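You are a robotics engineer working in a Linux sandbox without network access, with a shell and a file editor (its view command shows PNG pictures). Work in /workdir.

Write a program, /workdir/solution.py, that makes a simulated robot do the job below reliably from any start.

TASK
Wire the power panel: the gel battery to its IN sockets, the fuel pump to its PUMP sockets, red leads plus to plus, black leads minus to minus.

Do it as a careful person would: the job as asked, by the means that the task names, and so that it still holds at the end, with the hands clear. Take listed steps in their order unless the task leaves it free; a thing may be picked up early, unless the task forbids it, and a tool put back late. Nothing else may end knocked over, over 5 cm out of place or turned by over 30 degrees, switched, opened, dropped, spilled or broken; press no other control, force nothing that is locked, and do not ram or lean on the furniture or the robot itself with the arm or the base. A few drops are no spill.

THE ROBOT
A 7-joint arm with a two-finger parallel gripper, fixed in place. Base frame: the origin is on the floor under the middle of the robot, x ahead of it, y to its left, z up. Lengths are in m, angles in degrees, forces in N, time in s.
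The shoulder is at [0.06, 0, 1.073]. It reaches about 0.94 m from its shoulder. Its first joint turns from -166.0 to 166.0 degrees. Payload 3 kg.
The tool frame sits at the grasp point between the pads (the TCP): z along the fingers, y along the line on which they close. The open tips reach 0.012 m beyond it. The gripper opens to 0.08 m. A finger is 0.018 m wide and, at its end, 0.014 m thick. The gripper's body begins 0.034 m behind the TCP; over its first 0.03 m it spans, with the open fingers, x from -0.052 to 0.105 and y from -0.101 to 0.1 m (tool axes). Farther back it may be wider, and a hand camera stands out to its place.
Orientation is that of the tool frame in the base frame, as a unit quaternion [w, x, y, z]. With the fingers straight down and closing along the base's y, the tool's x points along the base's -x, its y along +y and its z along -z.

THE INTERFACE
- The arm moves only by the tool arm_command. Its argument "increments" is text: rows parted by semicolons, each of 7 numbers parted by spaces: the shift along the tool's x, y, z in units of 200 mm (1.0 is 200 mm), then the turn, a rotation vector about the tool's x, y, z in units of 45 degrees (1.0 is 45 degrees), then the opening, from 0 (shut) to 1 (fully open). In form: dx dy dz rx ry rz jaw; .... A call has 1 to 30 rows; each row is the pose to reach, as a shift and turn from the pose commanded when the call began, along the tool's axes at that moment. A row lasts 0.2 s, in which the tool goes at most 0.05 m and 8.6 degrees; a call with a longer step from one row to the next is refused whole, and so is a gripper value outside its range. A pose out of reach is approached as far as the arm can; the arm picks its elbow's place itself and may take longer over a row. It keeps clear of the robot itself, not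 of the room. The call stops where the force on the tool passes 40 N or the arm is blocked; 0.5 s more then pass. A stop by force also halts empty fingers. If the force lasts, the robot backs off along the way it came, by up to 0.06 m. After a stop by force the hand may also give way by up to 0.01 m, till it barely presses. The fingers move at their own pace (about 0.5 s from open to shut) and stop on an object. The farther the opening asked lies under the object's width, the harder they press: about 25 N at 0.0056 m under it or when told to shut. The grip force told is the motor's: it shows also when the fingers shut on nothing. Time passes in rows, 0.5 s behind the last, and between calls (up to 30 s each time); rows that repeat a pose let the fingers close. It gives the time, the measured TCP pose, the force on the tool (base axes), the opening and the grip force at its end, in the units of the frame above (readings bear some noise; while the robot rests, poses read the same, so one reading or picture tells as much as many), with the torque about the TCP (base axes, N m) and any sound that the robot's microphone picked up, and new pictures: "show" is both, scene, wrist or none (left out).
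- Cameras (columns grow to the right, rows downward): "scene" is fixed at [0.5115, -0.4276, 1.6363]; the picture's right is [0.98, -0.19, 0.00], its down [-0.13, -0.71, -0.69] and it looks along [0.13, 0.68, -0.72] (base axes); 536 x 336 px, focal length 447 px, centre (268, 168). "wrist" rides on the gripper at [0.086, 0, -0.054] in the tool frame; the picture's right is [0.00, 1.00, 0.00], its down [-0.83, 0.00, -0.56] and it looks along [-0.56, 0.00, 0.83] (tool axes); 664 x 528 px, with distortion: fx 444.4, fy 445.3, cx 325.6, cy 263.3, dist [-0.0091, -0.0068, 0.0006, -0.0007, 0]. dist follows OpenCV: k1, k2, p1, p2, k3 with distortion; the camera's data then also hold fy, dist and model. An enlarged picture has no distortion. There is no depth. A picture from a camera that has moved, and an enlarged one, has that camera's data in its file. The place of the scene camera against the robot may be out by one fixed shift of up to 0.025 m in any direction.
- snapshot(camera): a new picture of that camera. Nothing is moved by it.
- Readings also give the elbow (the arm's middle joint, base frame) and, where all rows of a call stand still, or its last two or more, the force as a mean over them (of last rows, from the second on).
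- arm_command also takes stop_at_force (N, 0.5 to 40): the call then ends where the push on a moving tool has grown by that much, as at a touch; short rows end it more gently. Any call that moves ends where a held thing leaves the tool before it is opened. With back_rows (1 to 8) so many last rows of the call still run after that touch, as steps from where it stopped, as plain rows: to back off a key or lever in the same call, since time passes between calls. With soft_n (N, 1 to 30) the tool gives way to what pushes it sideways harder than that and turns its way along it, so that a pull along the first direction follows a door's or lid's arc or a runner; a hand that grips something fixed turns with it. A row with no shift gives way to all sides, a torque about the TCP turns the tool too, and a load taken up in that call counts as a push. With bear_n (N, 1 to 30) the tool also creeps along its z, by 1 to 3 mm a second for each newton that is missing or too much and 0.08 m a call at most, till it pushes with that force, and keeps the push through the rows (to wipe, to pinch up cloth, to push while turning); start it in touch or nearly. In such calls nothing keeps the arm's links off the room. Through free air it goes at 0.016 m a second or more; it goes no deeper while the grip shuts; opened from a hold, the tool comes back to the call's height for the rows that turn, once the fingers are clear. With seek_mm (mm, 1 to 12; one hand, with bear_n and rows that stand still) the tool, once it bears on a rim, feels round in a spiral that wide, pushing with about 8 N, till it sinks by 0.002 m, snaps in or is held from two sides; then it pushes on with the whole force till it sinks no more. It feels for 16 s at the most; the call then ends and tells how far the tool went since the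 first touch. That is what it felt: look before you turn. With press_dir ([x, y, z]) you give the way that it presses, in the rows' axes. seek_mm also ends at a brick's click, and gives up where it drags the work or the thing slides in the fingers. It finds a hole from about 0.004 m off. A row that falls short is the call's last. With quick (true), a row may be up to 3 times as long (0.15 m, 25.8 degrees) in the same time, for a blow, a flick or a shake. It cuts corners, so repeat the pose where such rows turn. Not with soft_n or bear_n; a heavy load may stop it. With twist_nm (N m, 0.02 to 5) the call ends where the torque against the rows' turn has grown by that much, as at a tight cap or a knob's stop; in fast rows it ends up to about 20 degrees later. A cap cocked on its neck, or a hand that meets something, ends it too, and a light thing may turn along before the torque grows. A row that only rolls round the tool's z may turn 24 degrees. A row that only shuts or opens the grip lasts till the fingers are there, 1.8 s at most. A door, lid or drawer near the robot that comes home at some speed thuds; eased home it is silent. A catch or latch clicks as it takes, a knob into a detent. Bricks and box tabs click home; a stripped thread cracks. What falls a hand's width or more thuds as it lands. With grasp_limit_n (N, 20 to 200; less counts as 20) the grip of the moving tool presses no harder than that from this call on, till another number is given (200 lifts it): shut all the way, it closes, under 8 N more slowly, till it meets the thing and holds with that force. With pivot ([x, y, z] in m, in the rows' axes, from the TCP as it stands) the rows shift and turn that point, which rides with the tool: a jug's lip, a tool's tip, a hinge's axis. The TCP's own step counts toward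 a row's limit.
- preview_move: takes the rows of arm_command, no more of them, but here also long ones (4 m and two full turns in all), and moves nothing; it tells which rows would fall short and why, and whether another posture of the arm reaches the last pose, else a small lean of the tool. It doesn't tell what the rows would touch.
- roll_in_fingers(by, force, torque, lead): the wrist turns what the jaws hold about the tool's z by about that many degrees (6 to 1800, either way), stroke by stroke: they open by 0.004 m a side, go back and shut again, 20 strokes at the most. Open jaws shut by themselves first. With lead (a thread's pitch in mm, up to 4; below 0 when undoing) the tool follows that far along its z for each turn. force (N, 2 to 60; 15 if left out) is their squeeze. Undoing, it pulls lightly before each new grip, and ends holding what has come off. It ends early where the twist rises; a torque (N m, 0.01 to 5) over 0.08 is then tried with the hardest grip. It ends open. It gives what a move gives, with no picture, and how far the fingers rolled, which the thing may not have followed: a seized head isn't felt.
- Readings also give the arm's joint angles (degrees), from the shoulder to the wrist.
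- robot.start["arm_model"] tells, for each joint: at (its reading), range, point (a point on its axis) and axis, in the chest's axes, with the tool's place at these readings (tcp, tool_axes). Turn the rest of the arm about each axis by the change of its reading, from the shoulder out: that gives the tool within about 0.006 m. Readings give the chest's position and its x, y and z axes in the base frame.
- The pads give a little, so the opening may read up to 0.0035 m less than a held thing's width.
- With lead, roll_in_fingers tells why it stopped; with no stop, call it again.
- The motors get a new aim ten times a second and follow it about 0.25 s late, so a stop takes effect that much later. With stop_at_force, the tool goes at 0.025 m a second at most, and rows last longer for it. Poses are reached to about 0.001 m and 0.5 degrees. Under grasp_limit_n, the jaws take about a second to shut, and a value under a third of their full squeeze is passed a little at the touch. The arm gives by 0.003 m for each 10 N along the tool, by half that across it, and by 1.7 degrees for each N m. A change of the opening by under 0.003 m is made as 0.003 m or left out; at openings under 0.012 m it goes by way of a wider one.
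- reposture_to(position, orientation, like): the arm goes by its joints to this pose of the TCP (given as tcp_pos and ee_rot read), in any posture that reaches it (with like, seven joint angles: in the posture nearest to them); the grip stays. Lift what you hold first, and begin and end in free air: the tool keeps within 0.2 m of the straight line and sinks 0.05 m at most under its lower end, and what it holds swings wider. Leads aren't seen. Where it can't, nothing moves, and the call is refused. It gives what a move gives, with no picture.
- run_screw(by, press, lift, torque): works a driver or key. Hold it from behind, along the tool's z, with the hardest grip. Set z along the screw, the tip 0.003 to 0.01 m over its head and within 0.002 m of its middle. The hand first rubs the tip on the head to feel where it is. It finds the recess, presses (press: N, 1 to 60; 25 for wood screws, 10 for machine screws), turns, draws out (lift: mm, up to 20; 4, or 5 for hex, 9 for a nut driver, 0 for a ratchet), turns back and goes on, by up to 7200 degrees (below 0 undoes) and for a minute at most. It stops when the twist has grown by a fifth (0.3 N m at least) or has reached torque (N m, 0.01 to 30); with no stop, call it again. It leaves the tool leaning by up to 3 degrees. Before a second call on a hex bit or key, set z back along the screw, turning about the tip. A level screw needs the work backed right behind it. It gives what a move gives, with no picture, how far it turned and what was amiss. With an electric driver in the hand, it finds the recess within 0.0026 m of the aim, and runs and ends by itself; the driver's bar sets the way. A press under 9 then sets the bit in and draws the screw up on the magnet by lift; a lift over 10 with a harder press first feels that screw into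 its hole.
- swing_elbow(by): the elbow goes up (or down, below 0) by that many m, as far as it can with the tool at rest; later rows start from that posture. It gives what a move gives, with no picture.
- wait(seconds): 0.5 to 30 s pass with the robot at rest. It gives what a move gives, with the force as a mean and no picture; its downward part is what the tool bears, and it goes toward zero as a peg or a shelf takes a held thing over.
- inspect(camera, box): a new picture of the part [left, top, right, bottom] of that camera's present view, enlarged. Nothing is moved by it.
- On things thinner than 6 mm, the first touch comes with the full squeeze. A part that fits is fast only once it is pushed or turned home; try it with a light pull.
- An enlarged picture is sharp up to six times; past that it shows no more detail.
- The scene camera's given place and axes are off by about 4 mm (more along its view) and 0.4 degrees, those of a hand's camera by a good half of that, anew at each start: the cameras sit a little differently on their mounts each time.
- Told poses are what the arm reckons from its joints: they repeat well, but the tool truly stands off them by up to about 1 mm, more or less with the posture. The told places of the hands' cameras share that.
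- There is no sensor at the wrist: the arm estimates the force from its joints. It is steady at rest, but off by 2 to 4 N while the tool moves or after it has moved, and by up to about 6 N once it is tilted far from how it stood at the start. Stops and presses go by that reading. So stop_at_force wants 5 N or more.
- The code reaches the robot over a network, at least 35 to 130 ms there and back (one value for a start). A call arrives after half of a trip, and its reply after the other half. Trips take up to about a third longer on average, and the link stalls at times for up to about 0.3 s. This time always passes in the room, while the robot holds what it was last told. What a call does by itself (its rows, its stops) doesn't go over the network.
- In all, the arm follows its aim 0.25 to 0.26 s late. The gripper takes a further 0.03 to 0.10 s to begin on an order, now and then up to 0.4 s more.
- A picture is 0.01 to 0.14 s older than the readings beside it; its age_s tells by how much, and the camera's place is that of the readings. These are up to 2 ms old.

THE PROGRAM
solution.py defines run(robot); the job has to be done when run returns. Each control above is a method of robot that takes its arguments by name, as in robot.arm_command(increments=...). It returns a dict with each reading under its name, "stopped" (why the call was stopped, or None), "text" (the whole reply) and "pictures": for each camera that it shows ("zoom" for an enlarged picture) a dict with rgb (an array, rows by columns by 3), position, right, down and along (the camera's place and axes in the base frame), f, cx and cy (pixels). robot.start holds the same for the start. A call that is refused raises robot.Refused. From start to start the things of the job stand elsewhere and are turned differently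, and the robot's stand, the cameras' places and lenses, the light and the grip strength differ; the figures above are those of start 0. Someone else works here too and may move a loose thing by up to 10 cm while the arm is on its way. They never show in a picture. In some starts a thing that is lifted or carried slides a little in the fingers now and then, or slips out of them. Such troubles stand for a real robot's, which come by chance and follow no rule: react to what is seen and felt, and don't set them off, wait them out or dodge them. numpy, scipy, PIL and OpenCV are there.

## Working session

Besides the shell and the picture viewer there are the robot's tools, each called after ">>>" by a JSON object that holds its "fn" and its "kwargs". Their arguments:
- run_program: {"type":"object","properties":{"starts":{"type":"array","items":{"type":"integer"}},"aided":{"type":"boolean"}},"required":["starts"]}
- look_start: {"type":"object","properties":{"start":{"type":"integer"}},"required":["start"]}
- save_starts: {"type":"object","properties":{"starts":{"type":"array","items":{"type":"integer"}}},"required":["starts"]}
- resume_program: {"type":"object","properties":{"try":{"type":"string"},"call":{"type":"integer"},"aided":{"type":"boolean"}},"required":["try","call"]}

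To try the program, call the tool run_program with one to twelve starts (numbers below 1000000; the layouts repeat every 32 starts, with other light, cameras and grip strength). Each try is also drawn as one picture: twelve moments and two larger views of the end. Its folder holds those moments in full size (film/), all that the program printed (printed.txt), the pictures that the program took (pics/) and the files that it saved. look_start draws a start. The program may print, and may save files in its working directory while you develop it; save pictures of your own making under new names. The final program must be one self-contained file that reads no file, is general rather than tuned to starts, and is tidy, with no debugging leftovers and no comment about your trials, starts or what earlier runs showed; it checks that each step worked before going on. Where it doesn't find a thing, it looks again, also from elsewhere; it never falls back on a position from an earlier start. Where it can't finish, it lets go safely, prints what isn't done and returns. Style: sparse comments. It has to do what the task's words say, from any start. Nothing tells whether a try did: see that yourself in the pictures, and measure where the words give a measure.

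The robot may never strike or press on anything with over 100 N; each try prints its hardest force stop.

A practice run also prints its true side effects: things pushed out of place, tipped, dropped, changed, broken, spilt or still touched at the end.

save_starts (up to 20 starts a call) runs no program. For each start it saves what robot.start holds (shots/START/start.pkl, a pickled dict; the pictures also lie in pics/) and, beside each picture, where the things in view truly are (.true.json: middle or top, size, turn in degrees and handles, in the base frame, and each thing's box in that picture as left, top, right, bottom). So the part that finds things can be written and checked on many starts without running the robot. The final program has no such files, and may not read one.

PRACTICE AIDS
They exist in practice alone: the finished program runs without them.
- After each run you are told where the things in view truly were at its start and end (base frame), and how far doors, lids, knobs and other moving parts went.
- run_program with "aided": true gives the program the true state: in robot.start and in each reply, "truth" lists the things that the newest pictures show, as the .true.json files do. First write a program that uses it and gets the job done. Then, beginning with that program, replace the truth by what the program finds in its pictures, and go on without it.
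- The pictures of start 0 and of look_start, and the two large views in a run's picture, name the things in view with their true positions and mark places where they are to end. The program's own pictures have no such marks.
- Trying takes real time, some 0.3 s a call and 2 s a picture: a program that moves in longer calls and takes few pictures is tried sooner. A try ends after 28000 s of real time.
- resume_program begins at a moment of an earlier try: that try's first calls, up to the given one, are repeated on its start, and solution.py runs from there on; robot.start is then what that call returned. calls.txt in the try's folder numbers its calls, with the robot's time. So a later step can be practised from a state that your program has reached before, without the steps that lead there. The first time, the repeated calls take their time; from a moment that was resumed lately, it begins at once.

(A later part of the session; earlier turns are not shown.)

```bash
cd /workdir && ls && cat mk.sh && wc -l src/*.py && cat src/a_head.py src/b_cam.py
```

```text
S0.npy
base0.py
cam0.py
dev.py
devrun.py
e1.py
e2.py
e3.py
e4.py
e5.py
lg.sh
lg2.sh
lib.py
mk.sh
mont.py
old_job.py
pics
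runs
sheet.py
shifts.npy
shots
solution.py
src
src_009
start0
t0.py
t1.py
t2.py
t_cross.py
t_lead.py
t_plan.py
t_plug.py
t_seat.py
v
#!/bin/bash
cd /workdir; cat src/[a-x]_*.py > lib.py
   24 src/a_head.py
   81 src/b_cam.py
   47 src/c_fix.py
   72 src/d_ring.py
  168 src/e_plug.py
  162 src/f_lead.py
  311 src/g_plan.py
   62 src/m_arm.py
  230 src/n_job.py
 1157 total
"""Wire the power panel: battery to IN, fuel pump to PUMP, red to plus, black to minus.

Lengths are in metres. The fixture frame has its origin on the bench under the GLOW plus
socket, x along the row of boxes, y into their front faces and z up.
"""
import itertools

import cv2
import numpy as np
from scipy import ndimage, sparse
from scipy.optimize import least_squares
from scipy.sparse.csgraph import dijkstra
from scipy.spatial.transform import Rotation

UP = np.array([0.0, 0.0, 1.0])
BENCH_HEIGHT = 0.82
SOCKET_HEIGHT = 0.048
PAIR_PITCH = 0.034
PLUS_X = {"battery": -0.220, "IN": -0.095, "GLOW": 0.0, "PUMP": 0.095, "pump": 0.230}

# Leads are numbered red, black on the battery's side, then red, black on the pump's side; plugs are 2 * lead + (0 left, 1 right).
COLOURS = ("red", "black", "red", "black")
SOCKET_X = np.array([PLUS_X[name] + shift for pair in (("battery", "IN"), ("PUMP", "pump"))
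                     for shift in (0, PAIR_PITCH) for name in pair])

def turn_z(angle):
    c, s = np.cos(angle), np.sin(angle)
    return np.array([[c, -s, 0.0], [s, c, 0.0], [0.0, 0.0, 1.0]])


def grid(*axes):
    return np.stack(np.meshgrid(*axes, indexing="ij"), -1).reshape(-1, len(axes))


class Frame:
    def __init__(self, origin=(0.0, 0.0, 0.0), axes=np.eye(3)):
        self.origin, self.axes = np.array(origin, float), axes

    def local(self, point):
        return (np.asarray(point, float) - self.origin) @ self.axes

    def world(self, point):
        return self.origin + np.asarray(point, float) @ self.axes.T


class View:
    """A picture with its camera, placed in the given frame."""

    def __init__(self, picture, frame=Frame(), shift=(0.0, 0.0, 0.0)):
        self.picture = picture
        self.rgb = np.asarray(picture["rgb"], np.float32)
        u, _, vt = np.linalg.svd(np.array([picture[k] for k in ("right", "down", "along")], float))
        self.axes = u @ vt @ frame.axes
        self.eye = frame.local(picture["position"]) + np.asarray(shift) @ self.axes
        self.focal = np.array([picture["f"], picture.get("fy", picture["f"])])
        self.centre = np.array([picture["cx"], picture["cy"]])
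        self.dist = np.array(picture.get("dist", np.zeros(5)), float)

    def pixels(self, points):
        q = (np.asarray(points, float) - self.eye) @ self.axes.T
        depth = np.maximum(q[..., 2], 1e-3)
        x, y = q[..., 0] / depth, q[..., 1] / depth
        r2 = np.minimum(x * x + y * y, 2.0)
        k1, k2, p1, p2, k3 = self.dist
        gain = 1 + r2 * (k1 + r2 * (k2 + r2 * k3))
        xd = x * gain + 2 * p1 * x * y + p2 * (r2 + 2 * x * x)
        yd = y * gain + p1 * (r2 + 2 * y * y) + 2 * p2 * x * y
        return np.stack([xd, yd], -1) * self.focal + self.centre

    def rays(self, pixels):
        matrix = np.array([[self.focal[0], 0, self.centre[0]], [0, self.focal[1], self.centre[1]], [0, 0, 1]])
        flat = cv2.undistortPoints(np.array(pixels, float).reshape(-1, 1, 2), matrix, self.dist).reshape(-1, 2)
        return (np.c_[flat, np.ones(len(flat))] @ self.axes).reshape(np.shape(pixels)[:-1] + (3,))

    def on_plane(self, pixels, axis, level):
        rays = self.rays(pixels)
        return self.eye + rays * ((level - self.eye[axis]) / rays[..., axis])[..., None]

    def sees(self, points, margin=0):
        px = self.pixels(points)
        return np.all((px >= margin) & (px <= np.array(self.rgb.shape[1::-1]) - 1 - margin), -1)

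    def sample(self, points, image=None):
        return pick(self.rgb if image is None else image, self.pixels(points))


def pick(image, pixels):
    """Bilinear values of an image at any array of pixels."""
    flat = np.clip(pixels, -10, 4000).astype(np.float32).reshape(-1, 2)
    rows = np.pad(flat, ((0, -len(flat) % 512), (0, 0))).reshape(-1, 512, 2)
    values = cv2.remap(image, rows, None, cv2.INTER_LINEAR, borderMode=cv2.BORDER_REPLICATE)
    return values.reshape((-1,) + image.shape[2:])[:len(flat)].reshape(pixels.shape[:-1] + image.shape[2:])


def blur(image, sigma):
    return cv2.GaussianBlur(image, (0, 0), sigma)


def ramp(value, low, high):
    return np.clip((value - low) / (high - low), 0, 1)


def redness(rgb):
    return (rgb[..., 0] - np.maximum(rgb[..., 1], rgb[..., 2])) / (rgb[..., 0] + 25)
```

```bash
cd /workdir && cat src/g_plan.py
```

```text
HAND_TILT = np.radians(21)
GRIP_BACK, FINGER, FINGER_DROP = 0.0145, 0.014, 0.0144
GRIP_HEIGHT, HIGH_GRIP_HEIGHT, CORD_GRIP_HEIGHT = 0.0165, 0.0195, 0.014
LAY_Y, BENCH_EDGE_Y = -0.062, -0.19
MOVE_COST = 0.7
W1, W2, W3 = 0.8, 4, 2
HAND_POINTS = np.vstack([
    grid([-0.03, -0.01, 0.01, 0.03], np.linspace(-0.103, 0.103, 21), [-0.034, -0.06, -0.09]),
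    grid([-0.052], [-0.03, 0, 0.03], [-0.042, -0.078]),
    grid([0.065, 0.085, 0.105], np.linspace(-0.024, 0.024, 5), [-0.048, -0.09]),
    grid([-0.009, 0.009], [-0.027, -0.013, 0.013, 0.027], [0.012, -0.01]),
])


def hand_axes(yaw=0.0, tilt=HAND_TILT):
    """Tool axes in the fixture frame: fingers down and leant forward by `tilt`, camera behind them."""
    s, c = np.sin(tilt), np.cos(tilt)
    return turn_z(yaw) @ np.array([[0, -1, 0], [-c, 0, s], [-s, 0, -c]])


def hand_hits(grip):
    """Whether the hand at a grip (x, y, yaw, height, gap) would hit the boxes, and a plug in each socket."""
    x, y, z = (grip[[0, 1, 3]] + HAND_POINTS @ hand_axes(grip[2]).T).T
    boxes = (np.abs(x) < 0.308) & (y > -0.003) & (z < 0.112) | (np.abs(x) < 0.328) & (y > -0.011) & (z < 0.011)
    plugs = (np.abs(x - SOCKET_X[:, None]) < 0.012) & (y > -0.031) & (y < 0) & (np.abs(z - SOCKET_HEIGHT) < 0.008)
    return boxes.any(), plugs.any(1)


def body_grips(plugs, skew=0.0, height=GRIP_HEIGHT):
    """Grips on the bodies of plugs, with the hand turned against them by `skew`."""
    x, y, _ = np.moveaxis(plug_axis(plugs, [-GRIP_BACK])[..., 0, :], -1, 0)
    gap = 2 * PLUG_HALF_WIDTH / np.cos(skew) + 0.018 * np.abs(np.tan(skew)) + 0.01
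    return np.stack(np.broadcast_arrays(x, y, plugs[..., 2] + skew, height, gap), -1)


def grip_choices(lead, end):
    """Grips on a plug's body or on the cord behind it, their costs, and which are firm enough to plug it in."""
    skews, heights = grid(np.radians([0, -8, 8, -16, 16, -24, 24]), [GRIP_HEIGHT, HIGH_GRIP_HEIGHT]).T
    grips, costs = list(body_grips(lead.plugs[end], skews, heights)), list(2 * skews ** 2 + 0.3 * (heights > GRIP_HEIGHT))
    cord = resample(lead.cord[::1 - 2 * end], 33)[0]
    for k, skew in itertools.product((1, 2, 4, 6), (0, -0.5, 0.5)):
        dx, dy, _ = cord[k - 1] - cord[k + 1]
        grips.append([*cord[k, :2], np.arctan2(-dx, dy) + skew, CORD_GRIP_HEIGHT, 0.018 + 0.012 * abs(skew)])
        costs.append(2 + 0.2 * k + abs(skew) + 4 * (cord[k, 1] < BENCH_EDGE_Y) + 4 * (cord[k, 2] > 0.005))
    grips, costs = np.array(grips), np.array(costs)
    backward = np.abs(wrap(grips[:, 2])) > np.radians(95)
    grips[:, 2] = wrap(grips[:, 2] + np.pi * backward)
    return grips, costs, (grips[:, 3] == GRIP_HEIGHT) & ~backward


def laying_grip(grip, plug, spot):
    """Where a grip has to go to bring its plug to a spot, or as near to that as the hand can."""
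    if grip[3] > CORD_GRIP_HEIGHT and abs(wrap(grip[2] - plug[2])) < 0.5:
        return body_grips(spot, 0.0, grip[3])
    yaw = np.clip(grip[2] + wrap(spot[2] - plug[2]), -1.4, 1.4)
    grip = np.r_[spot[:2] + turn_z(yaw - grip[2])[:2, :2] @ (grip[:2] - plug[:2]), yaw, grip[3:]]
    while hand_hits(grip)[0] or hand_hits(grip)[1].any():
        grip[1] -= 0.005
    return grip


def lead_points(ends, cords):
    """Points along whole leads, as (x, y, height, radius)."""
    bodies = plug_axis(ends, [0.018, 0.009, 0.001, -0.008, -0.017, -0.026])
    points = np.concatenate([bodies[:, 0], cords, bodies[:, 1, ::-1]], 1)
    radii = np.array([0.002, 0.002, 0.006, 0.006, 0.006, 0.004])
    radii = np.r_[radii, np.full(cords.shape[1], 0.002), radii[::-1]]
    return np.concatenate([points, radii[:, None] + 0 * points[..., :1]], -1)


def offsets_from(poses, points):
    dx, dy, yaw = points[..., 0] - poses[..., :1], points[..., 1] - poses[..., 1:2], poses[..., 2:3]
    return dx * np.cos(yaw) + dy * np.sin(yaw), dy * np.cos(yaw) - dx * np.sin(yaw)


def snag_risk(grips, points, margin):
    """Cost of what lies or hangs where the fingers come down."""
    across, along = offsets_from(grips, points)
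    height, radius = points[..., 2], points[..., 3]
    along = along + (height - GRIP_HEIGHT) * np.tan(HAND_TILT)
    depth = radius + np.minimum(grips[..., 4:] / 2 + FINGER - np.abs(across), 0.011 - np.abs(along))
    raised = ramp(height, 0.008, 0.016)
    weight = np.where(radius > 0.003, 12, 2.2 + 1.8 * raised) * ramp(height + radius + FINGER_DROP - grips[..., 3:4], -0.001, 0.004)
    return (weight * (0.25 * ramp(depth, -margin - 0.008 * raised, 0) ** 2 + 0.75 * ramp(depth, -0.002, 0.005))).max(-1)


def hook_risk(plugs, points):
    """Cost of raised cords above a plug's pin and body."""
    across, along = offsets_from(plugs, points)
    depth = np.minimum(0.008 - np.abs(across), 0.021 - np.abs(along))
    return (0.8 * ramp(points[..., 2], 0.008, 0.016) * ramp(depth, -0.012, -0.002)).max(-1)


def way_in(grip, plug, points):
    """Where beside a grip to come down and go up, so that no raised cord gets between the fingers or onto the pin."""
    raised = np.vstack([points[points[:, 2] > 0.012], [9, 9, 0, 0]])
    shifts = grid(np.arange(-4, 5) * 0.012, np.arange(-4, 1) * 0.012, [0]) @ turn_z(grip[2]).T
    grips, plugs = grip + np.pad(shifts, ((0, 0), (0, 2))), plug[:3] + shifts
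    costs = snag_risk(grips, raised, 0.004) + 3 * hook_risk(plugs, raised) + 15 * np.linalg.norm(shifts, axis=1)
    return shifts[np.argmin(costs + [50 * hand_hits(other)[0] for other in grips])]


def footprints(points, reach):
    """One row for each set of points: the cells of the bench that they cover, widened by `reach` cells."""
    cells = np.clip(np.round(points[..., :2] / 0.007).astype(int) + 100, 1, 198) @ [200, 1]
    cells = (cells[..., None] + grid(*[np.arange(-reach, reach + 1)] * 2) @ [200, 1]).reshape(len(points), -1)
    return sparse.csr_matrix((np.ones(cells.size), cells.ravel(), np.arange(len(cells) + 1) * cells.shape[1]), (len(cells), 200 ** 2))


def best_of_kinds(costs, kinds, count):
    """The cheapest entries, thinned so that no kind crowds out the others."""
    order = np.lexsort((costs, kinds))
    rank = np.arange(len(order)) - np.searchsorted(kinds[order], kinds[order])
    return order[np.argsort(costs[order] + W3 * np.log1p(rank))[:count]]


class Planner:
    """Beam search for an order of moves that lifts no lead from under another and leaves none hooked together.

    A move puts one plug in its socket or lays it down on one of a row of spots; it is taken out
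    of its socket again only to unhook its lead. Each plug's
    places are numbered: where it is now, the spots, its socket. A state holds the eight places.
    `tried` lists for each plug the grips and goals that were tried on it where it lies now.
    """

    def __init__(self, leads, tried):
        spots = grid(np.arange(-0.38, 0.37, 0.02), [LAY_Y], [0], [PLUG_HALF_WIDTH])
        plugs = np.concatenate([lead.plugs for lead in leads])
        self.places = np.array([[plug, *spots, [x, SEATED_Y, 0, SOCKET_HEIGHT]] for plug, x in zip(plugs, SOCKET_X)])
        self.home = len(spots) + 1
        self.start = np.where(is_in(plugs), self.home, 0)
        self.passes, self.layers = overpasses(leads)
        self.points = lead_points(plugs.reshape(4, 2, 4), np.array([resample(lead.cord, 33)[0] for lead in leads]))
        self.fronts = plug_axis(self.places, [PLUG_FRONT])[..., 0, 0]
        self.grips, self.grip_costs, self.firm = map(np.array, zip(*(grip_choices(leads[p // 2], p % 2) for p in range(8))))
        hits = [[hand_hits(grip) for grip in grips] for grips in self.grips]
        self.grip_costs += [[50 * boxes for boxes, _ in row] for row in hits]
        self.blocked = 12.0 * np.array([[seated for _, seated in row] for row in hits])
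        size = self.home + 1
        self.repeats = np.zeros((8, size))
        for p in range(8):
            for choice, goal in tried[p]:
                self.grip_costs[p, choice] += 0.5
                self.repeats[p] += 0.5 * (np.linalg.norm(self.places[p] - goal, axis=1) < 0.025)
        self.number = np.zeros((4, size, size), int)
        self.strain = np.full((4, 2, size, size), np.inf)
        self.spot_risk = np.zeros((4, size, size, 8, size), np.float32)
        self.grip_risk = np.zeros((4, size, size) + self.grip_costs.shape, np.float32)
        halves = [points[:, part] for points in map(self.tabulate, range(4), leads) for part in (np.s_[:24], np.s_[-24:])]
        narrow, wide = ([footprints(half, reach) for half in halves] for reach in (0, 1))
        self.touch = {(p, q): (narrow[p] @ wide[q].T).toarray() > 0 for p, q in itertools.permutations(range(8), 2)}
        self.to_go = np.array([self.cost_alone(i) for i in range(4)])

    def tabulate(self, i, lead):
        """For each way in which a lead may lie: the cost of getting it so, how it hinders each plug, and its points."""
        a, b = grid(*[np.arange(self.home + 1)] * 2).T
        ends = np.stack([self.places[2 * i, a], self.places[2 * i + 1, b]], 1)
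        span = np.diff(plug_axis(ends, [-0.015])[:, :, 0, :2], axis=1)[:, 0]
        gap, length = span[:, 0], np.linalg.norm(span, axis=1)
        now = (a == self.start[2 * i]) & (b == self.start[2 * i + 1])
        keep = (gap > 0.03) & (length < 0.225) | now
        a, b, ends, gap, length, now = (values[keep] for values in (a, b, ends, gap, length, now))
        self.number[i, a, b] = np.arange(len(a))
        for end, (own, other) in enumerate(((a, b), (b, a))):
            limit = np.where(other == self.home, 0.16, 0.148)
            self.strain[i, end, a, b] = (np.maximum(length - limit, 0) / 0.025) ** 2 + (np.maximum(0.08 - gap, 0) / 0.028) ** 2
            # A loose plug turns outward as the cord is stretched, and inward as it is squeezed.
            swing = 7 * (gap - np.where(own == 0, gap[now], 0.115)) * (own != self.home)
            ends[:, end, 2] += (1 - 2 * end) * np.clip(swing, -0.5, 0.7)
        cords = cord_shapes(ends)
        cords[now] = resample(lead.cord, cords.shape[1])[0]
        points = lead_points(ends, cords)
        spots = self.places[0, 1:-1, None]
        on_spots = (snag_risk(body_grips(spots), points, 0.016) + hook_risk(spots, points)).T
        for p in range(8):
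            others = points
            if p // 2 == i:
                own, others = ((a, points[:, 19:]), (b, points[:, :-19]))[p % 2]
                self.spot_risk[i, a, b, p, own] = snag_risk(body_grips(ends[:, p % 2]), others, 0.008) * (own != self.home)
            else:
                self.spot_risk[i, a, b, p, 1:-1] = on_spots
            self.grip_risk[i, a, b, p] = (snag_risk(self.grips[p, :, None], others, 0.006) + hook_risk(self.places[p, 0], others)).T
        return points

    def cost_alone(self, i):
        """Cost of plugging in one lead from each way in which it may lie, if there were no others."""
        a, b = np.indices(self.strain.shape[2:])
        cost = np.full(a.shape, 99.0)
        for _ in range(12):
            cost[-1, -1] = 0
            for end, own in enumerate((a, b)):
                p = 2 * i + end
                grips, spot = self.grip_costs[p] + self.grip_risk[i, :, :, p], self.spot_risk[i, a, b, p, own]
                after = cost + self.strain[i, end]
                lay = np.where(own == 0, grips.min(-1), spot) + np.delete(after, [0, -1], end).min(end, keepdims=True)
                plug_in = np.where(own == 0, (grips + 99 * ~self.firm[p]).min(-1), spot) + after.take([-1], end)
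                cost = np.minimum(cost, np.where(own == self.home, 99, MOVE_COST + np.minimum(lay, plug_in)))
        return cost

    def grip_table(self, states, p):
        """Cost of each grip on a plug that hasn't been moved yet."""
        return (self.grip_costs[p] + (states == self.home) @ self.blocked[p].T
                + sum(self.grip_risk[i, states[:, 2 * i], states[:, 2 * i + 1], p] for i in range(4)))

    def hindrance(self, states, p, firm=False):
        cost = sum(self.spot_risk[i, states[:, 2 * i], states[:, 2 * i + 1], p, states[:, p]] for i in range(4))
        unmoved = states[:, p] == 0
        cost[unmoved] = (self.grip_table(states[unmoved], p) + 99 * firm * ~self.firm[p]).min(1)
        return cost

    def contact(self, states, p, j):
        """Whether the half of a lead that ends in plug p touches each half of lead j."""
        own, other = (self.number[i, states[:, 2 * i], states[:, 2 * i + 1]] for i in (p // 2, j))
        return np.stack([self.touch[p, q][own, other] for q in (2 * j, 2 * j + 1)], 1)

    def burden(self, states, layers, p):
        """Cost of lifting a plug while other leads lie on its own: its cord may scoop up their loose plugs."""
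        cost = np.zeros(len(states))
        for j in set(range(4)) - {p // 2}:
            under, same_side = np.flatnonzero(layers[:, p // 2, j] < 0), p // 4 == j // 2
            scooping = np.where(states[under, 2 * j:2 * j + 2] == self.home, 1.5 if same_side else 8, 6)
            near, far = self.contact(states[under], p, j), self.contact(states[under], p ^ 1, j)
            cost[under] += np.maximum(near * scooping, far * (0.5 if same_side else 3)).max(1)
        return cost

    def moves(self, states, passes, layers, p):
        """Where one plug can go from each state: the parent's number, the new state, passes and layers, and the cost."""
        i, end = divmod(p, 2)
        strain = self.strain[i, 0].T[states[:, p + 1]] if end == 0 else self.strain[i, 1][states[:, p - 1]]
        seated = states[:, p] == self.home
        hooked = (passes[:, i] + passes[:, :, i])[:, np.arange(4) // 2 != i // 2].any(1)
        allowed = np.isfinite(strain) & (hooked | ~seated)[:, None]
        allowed[:, 0] = allowed[seated, -1] = False
        parent, place = np.nonzero(allowed)
        plugged = place == self.home
        cost = (MOVE_COST + 4 * seated + self.burden(states, layers, p))[parent] + strain[parent, place]
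        cost += np.where(plugged, self.hindrance(states, p, True)[parent], self.hindrance(states, p)[parent])
        old, new, passes, layers = states[parent], states[parent], passes[parent], layers[parent]
        new[:, p] = place
        before, after = self.fronts[p, old[:, p]], self.fronts[p, place]
        cost += np.abs(after - before) + 0.7 * self.hindrance(new, p) + self.repeats[p, place] * (old[:, p] == 0)
        for j in set(range(4)) - {i}:
            twist = np.abs(passes[:, i, j] + passes[:, j, i])
            left, right = self.fronts[2 * j, old[:, 2 * j]], self.fronts[2 * j + 1, old[:, 2 * j + 1]]
            for sign, x in ((-1, before), (1, after)):
                passes[:, i, j] += sign * (1 - 2 * end) * ((x > left).astype(np.int8) - (x > right))
            twist_left = np.abs(passes[:, i, j] + passes[:, j, i])
            stays_under = (layers[:, i, j] < 0) & self.contact(states, p ^ 1, j).any(1)[parent]
            layers[:, i, j] = np.where(stays_under | (0 < twist_left) & (twist_left < twist), -1, 1)
            layers[:, j, i] = -layers[:, i, j]
            if i // 2 != j // 2:
                # A cord follows its plug over another one only if it goes well past it.
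                narrow = 1 - ramp(np.minimum(np.abs(after - left), np.abs(after - right)), 0.02, 0.07)
                cost += 2 * narrow * (twist_left != twist) + 2 * plugged * (twist_left > 0)
                cost += self.contact(new, p, j).any(1) * (0.5 + 3 * plugged)
        return parent, new, passes, layers, cost

    def estimate(self, states, passes):
        """Cost still to come, apart from hindrances; in a finished state, the cost of what is left tangled."""
        total = sum(self.to_go[i, states[:, 2 * i], states[:, 2 * i + 1]] for i in range(4))
        done = (states == self.home).reshape(-1, 4, 2).all(-1)
        for i, j in itertools.combinations(range(4), 2):
            twist = np.abs(passes[:, i, j] + passes[:, j, i])
            total += 1.5 * (twist > 1) if i // 2 == j // 2 else np.maximum(3 * twist, 7 * twist - 4) + 30 * twist * (done[:, i] & done[:, j])
        return total

    def outlook(self, states, layers):
        """A guess at what the hindrances to the loose plugs will cost."""
        return sum(W1 * np.minimum(self.hindrance(states, p, True) + self.burden(states, layers, p), W2)
                   * (states[:, p] != self.home) for p in range(8))

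    def plan(self, width=1500):
        """The cheapest moves found, each as a plug's number and its new pose."""
        states, passes, layers = self.start[None], self.passes[None].astype(np.int8), self.layers[None].astype(np.int8)
        costs, routes = np.zeros(1), np.zeros((1, 0, 2), int)
        self.cost, best_route, nearest = np.inf, [], np.inf
        mix = np.random.default_rng(0).integers(1, 2 ** 40, 40)
        while len(states) and routes.shape[1] < 32:
            options = [self.moves(states, passes, layers, p) for p in range(8)]
            moved = np.concatenate([np.full(len(option[0]), p) for p, option in enumerate(options)])
            parent, states, passes, layers, extra = map(np.concatenate, zip(*options))
            costs, to_come = costs[parent] + extra, self.estimate(states, passes)
            totals = costs + to_come
            kinds = np.c_[(states == self.home).reshape(-1, 4, 2).sum(-1), (passes + passes.swapaxes(1, 2))[:, :2, 2:].reshape(-1, 4)] @ mix[:8]
            order = np.flatnonzero(totals < self.cost)
            order = order[best_of_kinds(totals[order], kinds[order], 8 * width)]
            keys = np.c_[states[order], passes[order].reshape(-1, 16), layers[order].reshape(-1, 16)] @ mix
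            order = order[np.unique(keys, return_index=True)[1]]
            outlook = totals[order] + self.outlook(states[order], layers[order])
            order = order[best_of_kinds(outlook, kinds[order], width)]
            states, passes, layers, costs, to_come = (values[order] for values in (states, passes, layers, costs, to_come))
            step = np.c_[moved[order], states[np.arange(len(order)), moved[order]]]
            routes = np.concatenate([routes[parent[order]], step[:, None]], 1)
            finished = np.where((states == self.home).all(1), costs + to_come, np.inf)
            promise = to_come + 0.2 * costs
            if finished.min(initial=np.inf) < self.cost:
                self.cost, best_route = finished.min(), routes[finished.argmin()]
            elif self.cost == np.inf and promise.min(initial=np.inf) < nearest:
                nearest, best_route = promise.min(), routes[promise.argmin()]
        return [(p, self.places[p, place]) for p, place in best_route]

    def best_grip(self, p, firm):
        return int(np.argmin(self.grip_table(self.start[None], p)[0] + 99 * firm * ~self.firm[p]))

    def spare_spot(self, p):
        """The best spot for a plug that has to be laid down."""
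        _, states, passes, _, costs = self.moves(self.start[None], self.passes[None], self.layers[None], p)
        costs = costs + self.estimate(states, passes) + 999 * (states[:, p] == self.home)
        return self.places[p, states[costs.argmin(), p]]
```

```bash
cd /workdir && cat src/m_arm.py src/n_job.py devrun.py
```

```text
class Arm:
    """Motion and pictures, in the fixture frame."""

    def __init__(self, robot):
        self.robot, self.reply = robot, robot.start
        self.frame, self.camera_shift = Frame(), np.zeros(3)
        self.gap = min(robot.start["opening"], 0.08)

    @property
    def pos(self):
        return self.frame.local(self.reply["tcp_pos"])

    @property
    def axes(self):
        return self.frame.axes.T @ Rotation.from_quat(np.roll(self.reply["ee_rot"], -1)).as_matrix()

    @property
    def force(self):
        return np.array(self.reply["contact_force"]) @ self.frame.axes

    def line(self, pos=None, axes=None, gap=None, step=0.045, rest=0, after=None):
        """Poses, one for each row, that lead straight to the given one."""
        path = list(after or [])
        pos0, axes0, gap0 = path[-1] if path else (self.pos, self.axes, self.gap)
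        shift = np.zeros(3) if pos is None else np.asarray(pos, float) - pos0
        turn = np.zeros(3) if axes is None else Rotation.from_matrix(axes0.T @ axes).as_rotvec()
        count = max(1, int(np.ceil(max(np.linalg.norm(shift) / step, np.linalg.norm(turn) / 0.135))))
        for t in np.arange(1, count + 1) / count:
            path.append((pos0 + t * shift, axes0 @ Rotation.from_rotvec(t * turn).as_matrix(), gap0 if gap is None else gap))
        return path + path[-1:] * rest

    def follow(self, path, **options):
        """Run the poses; True if nothing stopped the arm."""
        while path:
            pos0, axes0 = self.pos, self.axes
            rows = [[*((pos - pos0) @ axes0 / 0.2), *(Rotation.from_matrix(axes0.T @ axes).as_rotvec() / (np.pi / 4)), gap / 0.08]
                    for pos, axes, gap in path[:30]]
            self.reply = self.robot.arm_command(increments="; ".join(" ".join(f"{v:.5f}" for v in row) for row in rows), **options)
            self.gap, path = path[len(rows) - 1][2], path[30:]
            if self.reply["stopped"]:
                return False
        return True

    def move(self, pos=None, axes=None, gap=None, step=0.045, rest=0, **options):
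        return self.follow(self.line(pos, axes, gap, step, rest), **options)

    def through(self, points, axes=None, step=0.03, **options):
        path = []
        for point in points:
            path = self.line(point, axes, step=step, after=path)
        return self.follow(path, **options)

    def view(self, picture):
        return View(picture, self.frame, self.camera_shift)

    def look(self):
        return self.view(self.robot.snapshot(camera="wrist")["pictures"]["wrist"])

    def zoom(self, box):
        return self.view(self.robot.inspect(camera="wrist", box=[int(v) for v in box])["pictures"]["zoom"])



OPEN_GAP, RELEASE_GAP = 0.08, 0.021
HOVER_HEIGHT, CARRY_HEIGHT, SLIDE_LIFT = 0.1, 0.086, 0.012
OFF_SOCKET = np.array([0, -0.025, 0.055])
GENTLY = {"step": 0.005, "stop_at_force": 12}
SURVEYS = (((-0.23, 0.0, 0.235), -0.11, 0.26), ((-0.34, -0.12, 0.12, 0.34), -0.14, 0.22), ((-0.2, 0.0, 0.2), -0.08, 0.32))
MOST_MOVES = 60


def way_down(grip, shift):
    """The TCP's way to a grip: hovering, low beside it, just over it, at it."""
    pos, fingers = grip[[0, 1, 3]], hand_axes(grip[2])[:, 2]
    rise = fingers / fingers[2]
    return [pos + shift + (HOVER_HEIGHT - pos[2]) * rise, pos + shift + SLIDE_LIFT * rise, pos + SLIDE_LIFT * rise, pos]


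class Job:
    def __init__(self, robot):
        self.robot, self.arm = robot, Arm(robot)
        self.sockets = grid(SOCKET_X, [0], [SOCKET_HEIGHT])
        self.snapped = np.zeros(8, bool)
        self.tried = []

    def find_boxes(self):
        """Set the frame roughly: from the scene camera, else from elsewhere with the arm out of the way."""
        arm = self.arm
        frame, _ = find_fixture(View(self.robot.start["pictures"]["scene"]))
        for heading in np.radians([0, 35, -35, 70, -70]):
            if frame is None:
                arm.move(turn_z(heading) @ [0.42, 0, 1.28], hand_axes(heading - np.pi / 2, 0), rest=1)
                views = View(self.robot.snapshot(camera="scene")["pictures"]["scene"]), arm.look()
                frame, _ = max(map(find_fixture, views), key=lambda found: found[1])
        arm.frame = frame or arm.frame
        return frame is not None

    def find_sockets(self):
        arm = self.arm
        pictures, in_hand, frame = [], [], None
        for x, y in ((-0.15, -0.11), (0.15, -0.11), (0, -0.18), (-0.2, -0.16), (0.2, -0.16)):
            if frame is None:
                arm.move([x, y, 0.21], hand_axes(0, 0), OPEN_GAP, rest=1)
                pictures.append(arm.look().picture)
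                in_hand.append(View(pictures[-1], Frame(arm.frame.world(arm.pos), arm.frame.axes @ arm.axes)))
            if frame is None and len(pictures) > 1:
                arm.camera_shift = camera_shift(in_hand, OPEN_GAP)
                frame = refine_fixture(arm.frame, [arm.view(picture) for picture in pictures])
        if frame is None:
            return False
        arm.frame = frame
        for pair in ([5, 7], [4, 6], [1, 3], [0, 2]):
            arm.move([self.sockets[pair, 0].mean(), -0.045, 0.075], hand_axes(), rest=1)
            view = arm.look()
            for p in pair:
                hole = find_hole(view, self.sockets[p])
                if hole is not None:
                    self.sockets[p] = hole
        return True

    def seated_plugs(self, pictures, colour):
        """Scores and poses of the plugs that may be in sockets."""
        found = []
        for p in np.flatnonzero(np.repeat(COLOURS, 2) == colour):
            x = self.sockets[p, 0]
            score, pose = min(pictures, key=lambda picture: abs(picture.view.eye[0] - x)).plug_in(x, colour)
            if score > 0.3 or self.snapped[p]:
                found.append((score + 0.2, np.array([x, pose[1] if score > 0.3 else SEATED_Y, 0, SOCKET_HEIGHT])))
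        return found

    def survey(self):
        """The four leads as they lie now, or None."""
        arm, pictures, leads = self.arm, [], None
        for stations, y, height in SURVEYS:
            for x in stations if arm.pos[0] < 0 else stations[::-1]:
                arm.move([x, y, height], hand_axes(0, np.radians(-20)), OPEN_GAP, rest=1)
                pictures.append(BenchPicture(arm.look()))
            red, black = (find_leads(pictures, colour, self.seated_plugs(pictures[:3], colour)) for colour in ("red", "black"))
            if red and black:
                leads = [red[0], black[0], red[1], black[1]]
                if min(lead.score for lead in leads) > 0.65:
                    break
        return leads

    def holds_plug(self):
        return 0.0095 < self.arm.reply["opening"] < 0.0135

    def holds_something(self):
        return self.arm.reply["opening"] > 0.001

    def grasp(self, grip, shift):
        """Come down from hovering and shut the fingers. False if they met something on the way."""
        arm, way = self.arm, way_down(grip, shift)
        arm.move(way[1] + 0.1 * (way[0] - way[1]), step=0.03)
        arm.through(way[1:], **GENTLY)
        self.note("down")
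        if np.linalg.norm(arm.pos - way[-1]) > 0.004:
            return False
        arm.move(gap=0)
        self.note("shut")
        return True

    def let_go(self, grip, shift):
        self.arm.move(gap=grip[4])
        way = way_down(grip, shift)
        self.arm.through(np.array(way[2::-1]) + self.arm.pos - way[-1])

    def lift(self, shift):
        low = self.arm.pos + SLIDE_LIFT * UP
        return self.arm.through([low, low + shift, [*(low + shift)[:2], CARRY_HEIGHT]], **GENTLY)

    def lay(self, grip, shift):
        """Carry the held plug over to a grip and let it go there. False if it was held back on the way."""
        arm, pos = self.arm, grip[[0, 1, 3]]
        if not arm.move([*(pos + shift)[:2], arm.pos[2]], hand_axes(grip[2]), **GENTLY):
            return False
        low = pos + SLIDE_LIFT * UP
        arm.through([low + shift, low, pos + 0.001 * UP], **GENTLY)
        self.note("laid")
        self.let_go(grip, shift)
        return True

    def lay_down_here(self):
        """Lower whatever is still held, open the fingers and rise."""
        arm = self.arm
        if self.holds_something():
            arm.move([arm.pos[0], min(arm.pos[1], LAY_Y), arm.pos[2]], **GENTLY)
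            arm.move([*arm.pos[:2], GRIP_HEIGHT + 0.001], **GENTLY)
        arm.move(gap=RELEASE_GAP)
        arm.move([*arm.pos[:2], HOVER_HEIGHT], step=0.03)

    def bring_to_socket(self, p, above_axis):
        """Carry the held plug, whose axis lies `above_axis` under the TCP, to just before its socket."""
        ready = self.sockets[p] + [0, -PLUG_TIP - GRIP_BACK - 0.006, above_axis]
        before = ready - [0, 0.012, 0]
        return (self.arm.through([[*before[:2], CARRY_HEIGHT], (before + ready) / 2 + 0.004 * UP], hand_axes(), **GENTLY)
                and self.arm.move(ready, hand_axes(), step=0.005, rest=1))

    def press_home(self, p):
        """Push the held plug in until it snaps and let it go; else draw it out again. True if it snapped."""
        arm, start = self.arm, self.arm.pos
        self.note("ready")
        self.peek("ready")
        for options in ({"rest": 2, "bear_n": 25, "seek_mm": 4}, {"rest": 7, "bear_n": 30}):
            arm.move(press_dir=list(arm.axes[1]), **options)
            self.note("press")
            self.snapped[p] = "snap" in arm.reply["text"].partition("heard")[2]
            if self.snapped[p] or not self.holds_plug():
                break
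        if self.snapped[p]:
            arm.move(gap=RELEASE_GAP)
            arm.move(arm.pos + OFF_SOCKET, step=0.03)
        else:
            self.peek("failed")
            arm.through([[start[0], LAY_Y + 0.008, start[2]], [start[0], LAY_Y, CARRY_HEIGHT]], step=0.008)
        return self.snapped[p]

    def reseat(self, p, plug):
        """Push home a plug that sticks loosely in its socket."""
        arm = self.arm
        pos = plug_points(plug, [[0, -GRIP_BACK, GRIP_HEIGHT - PLUG_HALF_WIDTH]])[0]
        arm.move(pos + OFF_SOCKET, hand_axes(), RELEASE_GAP)
        if not arm.move(pos, **GENTLY):
            arm.move(pos + OFF_SOCKET, step=0.03)
            return
        arm.move(gap=0)
        if not (self.holds_plug() and self.press_home(p)):
            self.lay_down_here()

    def earlier_grips(self, p, plug):
        """The grips that were tried before on a plug at this same place."""
        return [choice for kind, place, choice in self.tried if kind == p % 4 and np.linalg.norm(place - plug[:2]) < 0.012]

    def move_plug(self, planner, p, goal):
        """Move a loose plug to a spot or into its socket, as far as that goes without force."""
        arm, plug = self.arm, planner.places[p, 0]
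        earlier = self.earlier_grips(p, plug)
        choice = planner.best_grip(p, is_in(goal), 0.6 * np.bincount(earlier, minlength=planner.grips.shape[1]))
        self.tried.append((p % 4, plug[:2], choice))
        grip = planner.grips[p, choice].copy()
        shift = way_in(grip, plug, planner.points.reshape(-1, 4))
        arm.move(way_down(grip, shift)[0], hand_axes(grip[2]), grip[4], rest=1)
        score, seen = BenchPicture(arm.look()).fit(poses_around(plug, 0.001), COLOURS[p // 2], False)
        self.note("hover", choice, shift[:2] * 1000, f"{score:.2f}", (seen - plug)[:3] * [1000, 1000, 57])
        if score > 0.3:
            grip[:2] += 0.6 * (seen - plug)[:2]
        elif not earlier:
            return
        on_body = grip[3] == GRIP_HEIGHT
        if not (self.grasp(grip, shift) and (self.holds_plug() if on_body else self.holds_something())):
            self.let_go(grip, shift)
            return
        self.peek("grip")
        above_axis = arm.pos[2] - PLUG_HALF_WIDTH
        free = self.lift(shift)
        if free and is_in(goal):
            free = self.bring_to_socket(p, above_axis)
            if free and self.press_home(p):
                return
            goal = planner.spare_spot(p)
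        if free and self.holds_something():
            there = laying_grip(grip, plug, goal)
            if self.lay(there, way_in(there, goal, np.delete(planner.points, p // 2, 0).reshape(-1, 4))):
                return
        if not (self.holds_something() and self.lay(grip, shift)):
            self.lay_down_here()

    def run(self):
        """Do the job. Returns what kept it from being done, or None."""
        if not (self.find_boxes() and self.find_sockets()):
            return "the battery, panel and pump weren't found"
        for _ in range(MOST_MOVES):
            leads = self.survey()
            self.seen(leads)
            if leads is None:
                return "the four leads weren't all found"
            plugs = np.concatenate([lead.plugs for lead in leads])
            self.snapped &= is_in(plugs) & (plugs[:, 1] > SEATED_Y - 0.003)
            if self.snapped.all():
                return None
            unsure = np.flatnonzero(is_in(plugs) & ~self.snapped)
            if len(unsure):
                self.reseat(unsure[0], plugs[unsure[0]])
                continue
            planner = Planner(leads)
            plan = planner.plan(np.array([1.2 * max(len(self.earlier_grips(p, plugs[p])) - 1, 0) for p in range(8)]))
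            self.planned(plan)
            if not plan:
                return "no way was found to move the leads"
            self.move_plug(planner, *plan[0])
        return "the plugs couldn't be got in"


import pickle,re,os
np.set_printoptions(precision=1,suppress=True,linewidth=200)
MOST_MOVES=24
class DevJob(Job):
    def __init__(self,robot):
        super().__init__(robot); self.k=0; self.log=open('log.txt','w'); self.D={'pics':[]}; self.calls=0; self.truth=None; self.odd=[]
        for name in ('snapshot','inspect','arm_command'):
            def wrapd(f,name=name):
                def g(**kw):
                    r=f(**kw); self.calls+=1
                    for n,pic in r['pictures'].items():
                        self.D['pics'].append(dict(pic=pic,truth=r.get('truth'),call=self.calls,pos=self.arm.pos,axes=self.arm.axes,opening=self.arm.reply['opening'],tag=''))
                    if name=='arm_command' and r['stopped'] and not kw.get('seek_mm'):
                        self.say('  STOP',self.calls,self.arm.frame.local(r['tcp_pos'])*1000,np.array(r['contact_force'])@self.arm.frame.axes,f'o{r["opening"]*1000:.1f}',r['stopped'][:110]); self.odd.append(f'{self.k-1}stop')
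                    if name=='arm_command' and 'heard' in r['text'] and not kw.get('bear_n'): self.say('  HEARD',self.calls,re.findall('heard.*',r['text']))
                    if kw.get('seek_mm') and self.k==1: self.say('  KEYS',list(r),r['stopped'])
                    return r
                return g
            setattr(robot,name,wrapd(getattr(robot,name)))
    def say(self,*a): print(*a,file=self.log,flush=True)
    def note(self,n,*a):
        r=self.arm.reply
        self.say(f'  {n} c{self.calls} t{r["time"]:.0f}',self.arm.pos*1000,'F',self.arm.force.round(0),f'o{r["opening"]*1000:.1f}',*a,*re.findall('heard: .*',r['text']),re.sub(r'stopped in row \d+: ','',r['stopped'] or '')[:28])
    def peek(self,tag):
        if tag=='failed': self.odd.append(f'{self.k-1}nosnap')
        self.arm.zoom([242,370,408,502]); self.D['pics'][-1]['tag']=tag
    def flush(self):
        self.D.update(frame=(self.arm.frame.origin,self.arm.frame.axes),shift=self.arm.camera_shift,sockets=self.sockets,filled=self.snapped.copy())
        pickle.dump(self.D,open(f'step{self.k:02d}.pkl','wb')); self.D={'pics':[]}; self.k+=1
    def seen(self,leads):
        if self.k==0: self.say('sockets',((self.sockets-grid(SOCKET_X.ravel(),[0],[SOCKET_HEIGHT]))[:,[0,2]]*1000).ravel())
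        self.D['leads']=leads and [dict(plugs=l.plugs,cord=l.cord,score=l.score) for l in leads]
        if leads:
            o=overpasses(leads)
            self.say(f'STEP {self.k} c{self.calls}',' | '.join(' '.join(f'in{q[1]*1000:.0f}' if q[3]>0.01 else f'{q[0]*1000:.0f},{q[1]*1000:.0f},{np.degrees(q[2]):.0f}' for q in l.plugs)+f' ({l.score:.2f})' for l in leads),{f'{i}/{j}':int(o[i,j]) for i,j in np.argwhere(o)})
        else: self.say(f'STEP {self.k} c{self.calls} NOT FOUND')
        self.flush()
    def planned(self,plan):
        if self.k==1: self.odd.append(f'plan{len(plan)}')
        self.say(' plan',' '.join(f"{'rb'[p//2%2]}{p//2}{'LR'[p%2]}"+('!' if q[3]>0.01 else f"@{q[0]*100:.0f}") for p,q in plan))
def run(robot):
    job=DevJob(robot); why='crash'
    try: why=job.run()
    finally: job.flush(); print(why,job.snapped.astype(int),'moves',job.k-2,*job.odd)
```

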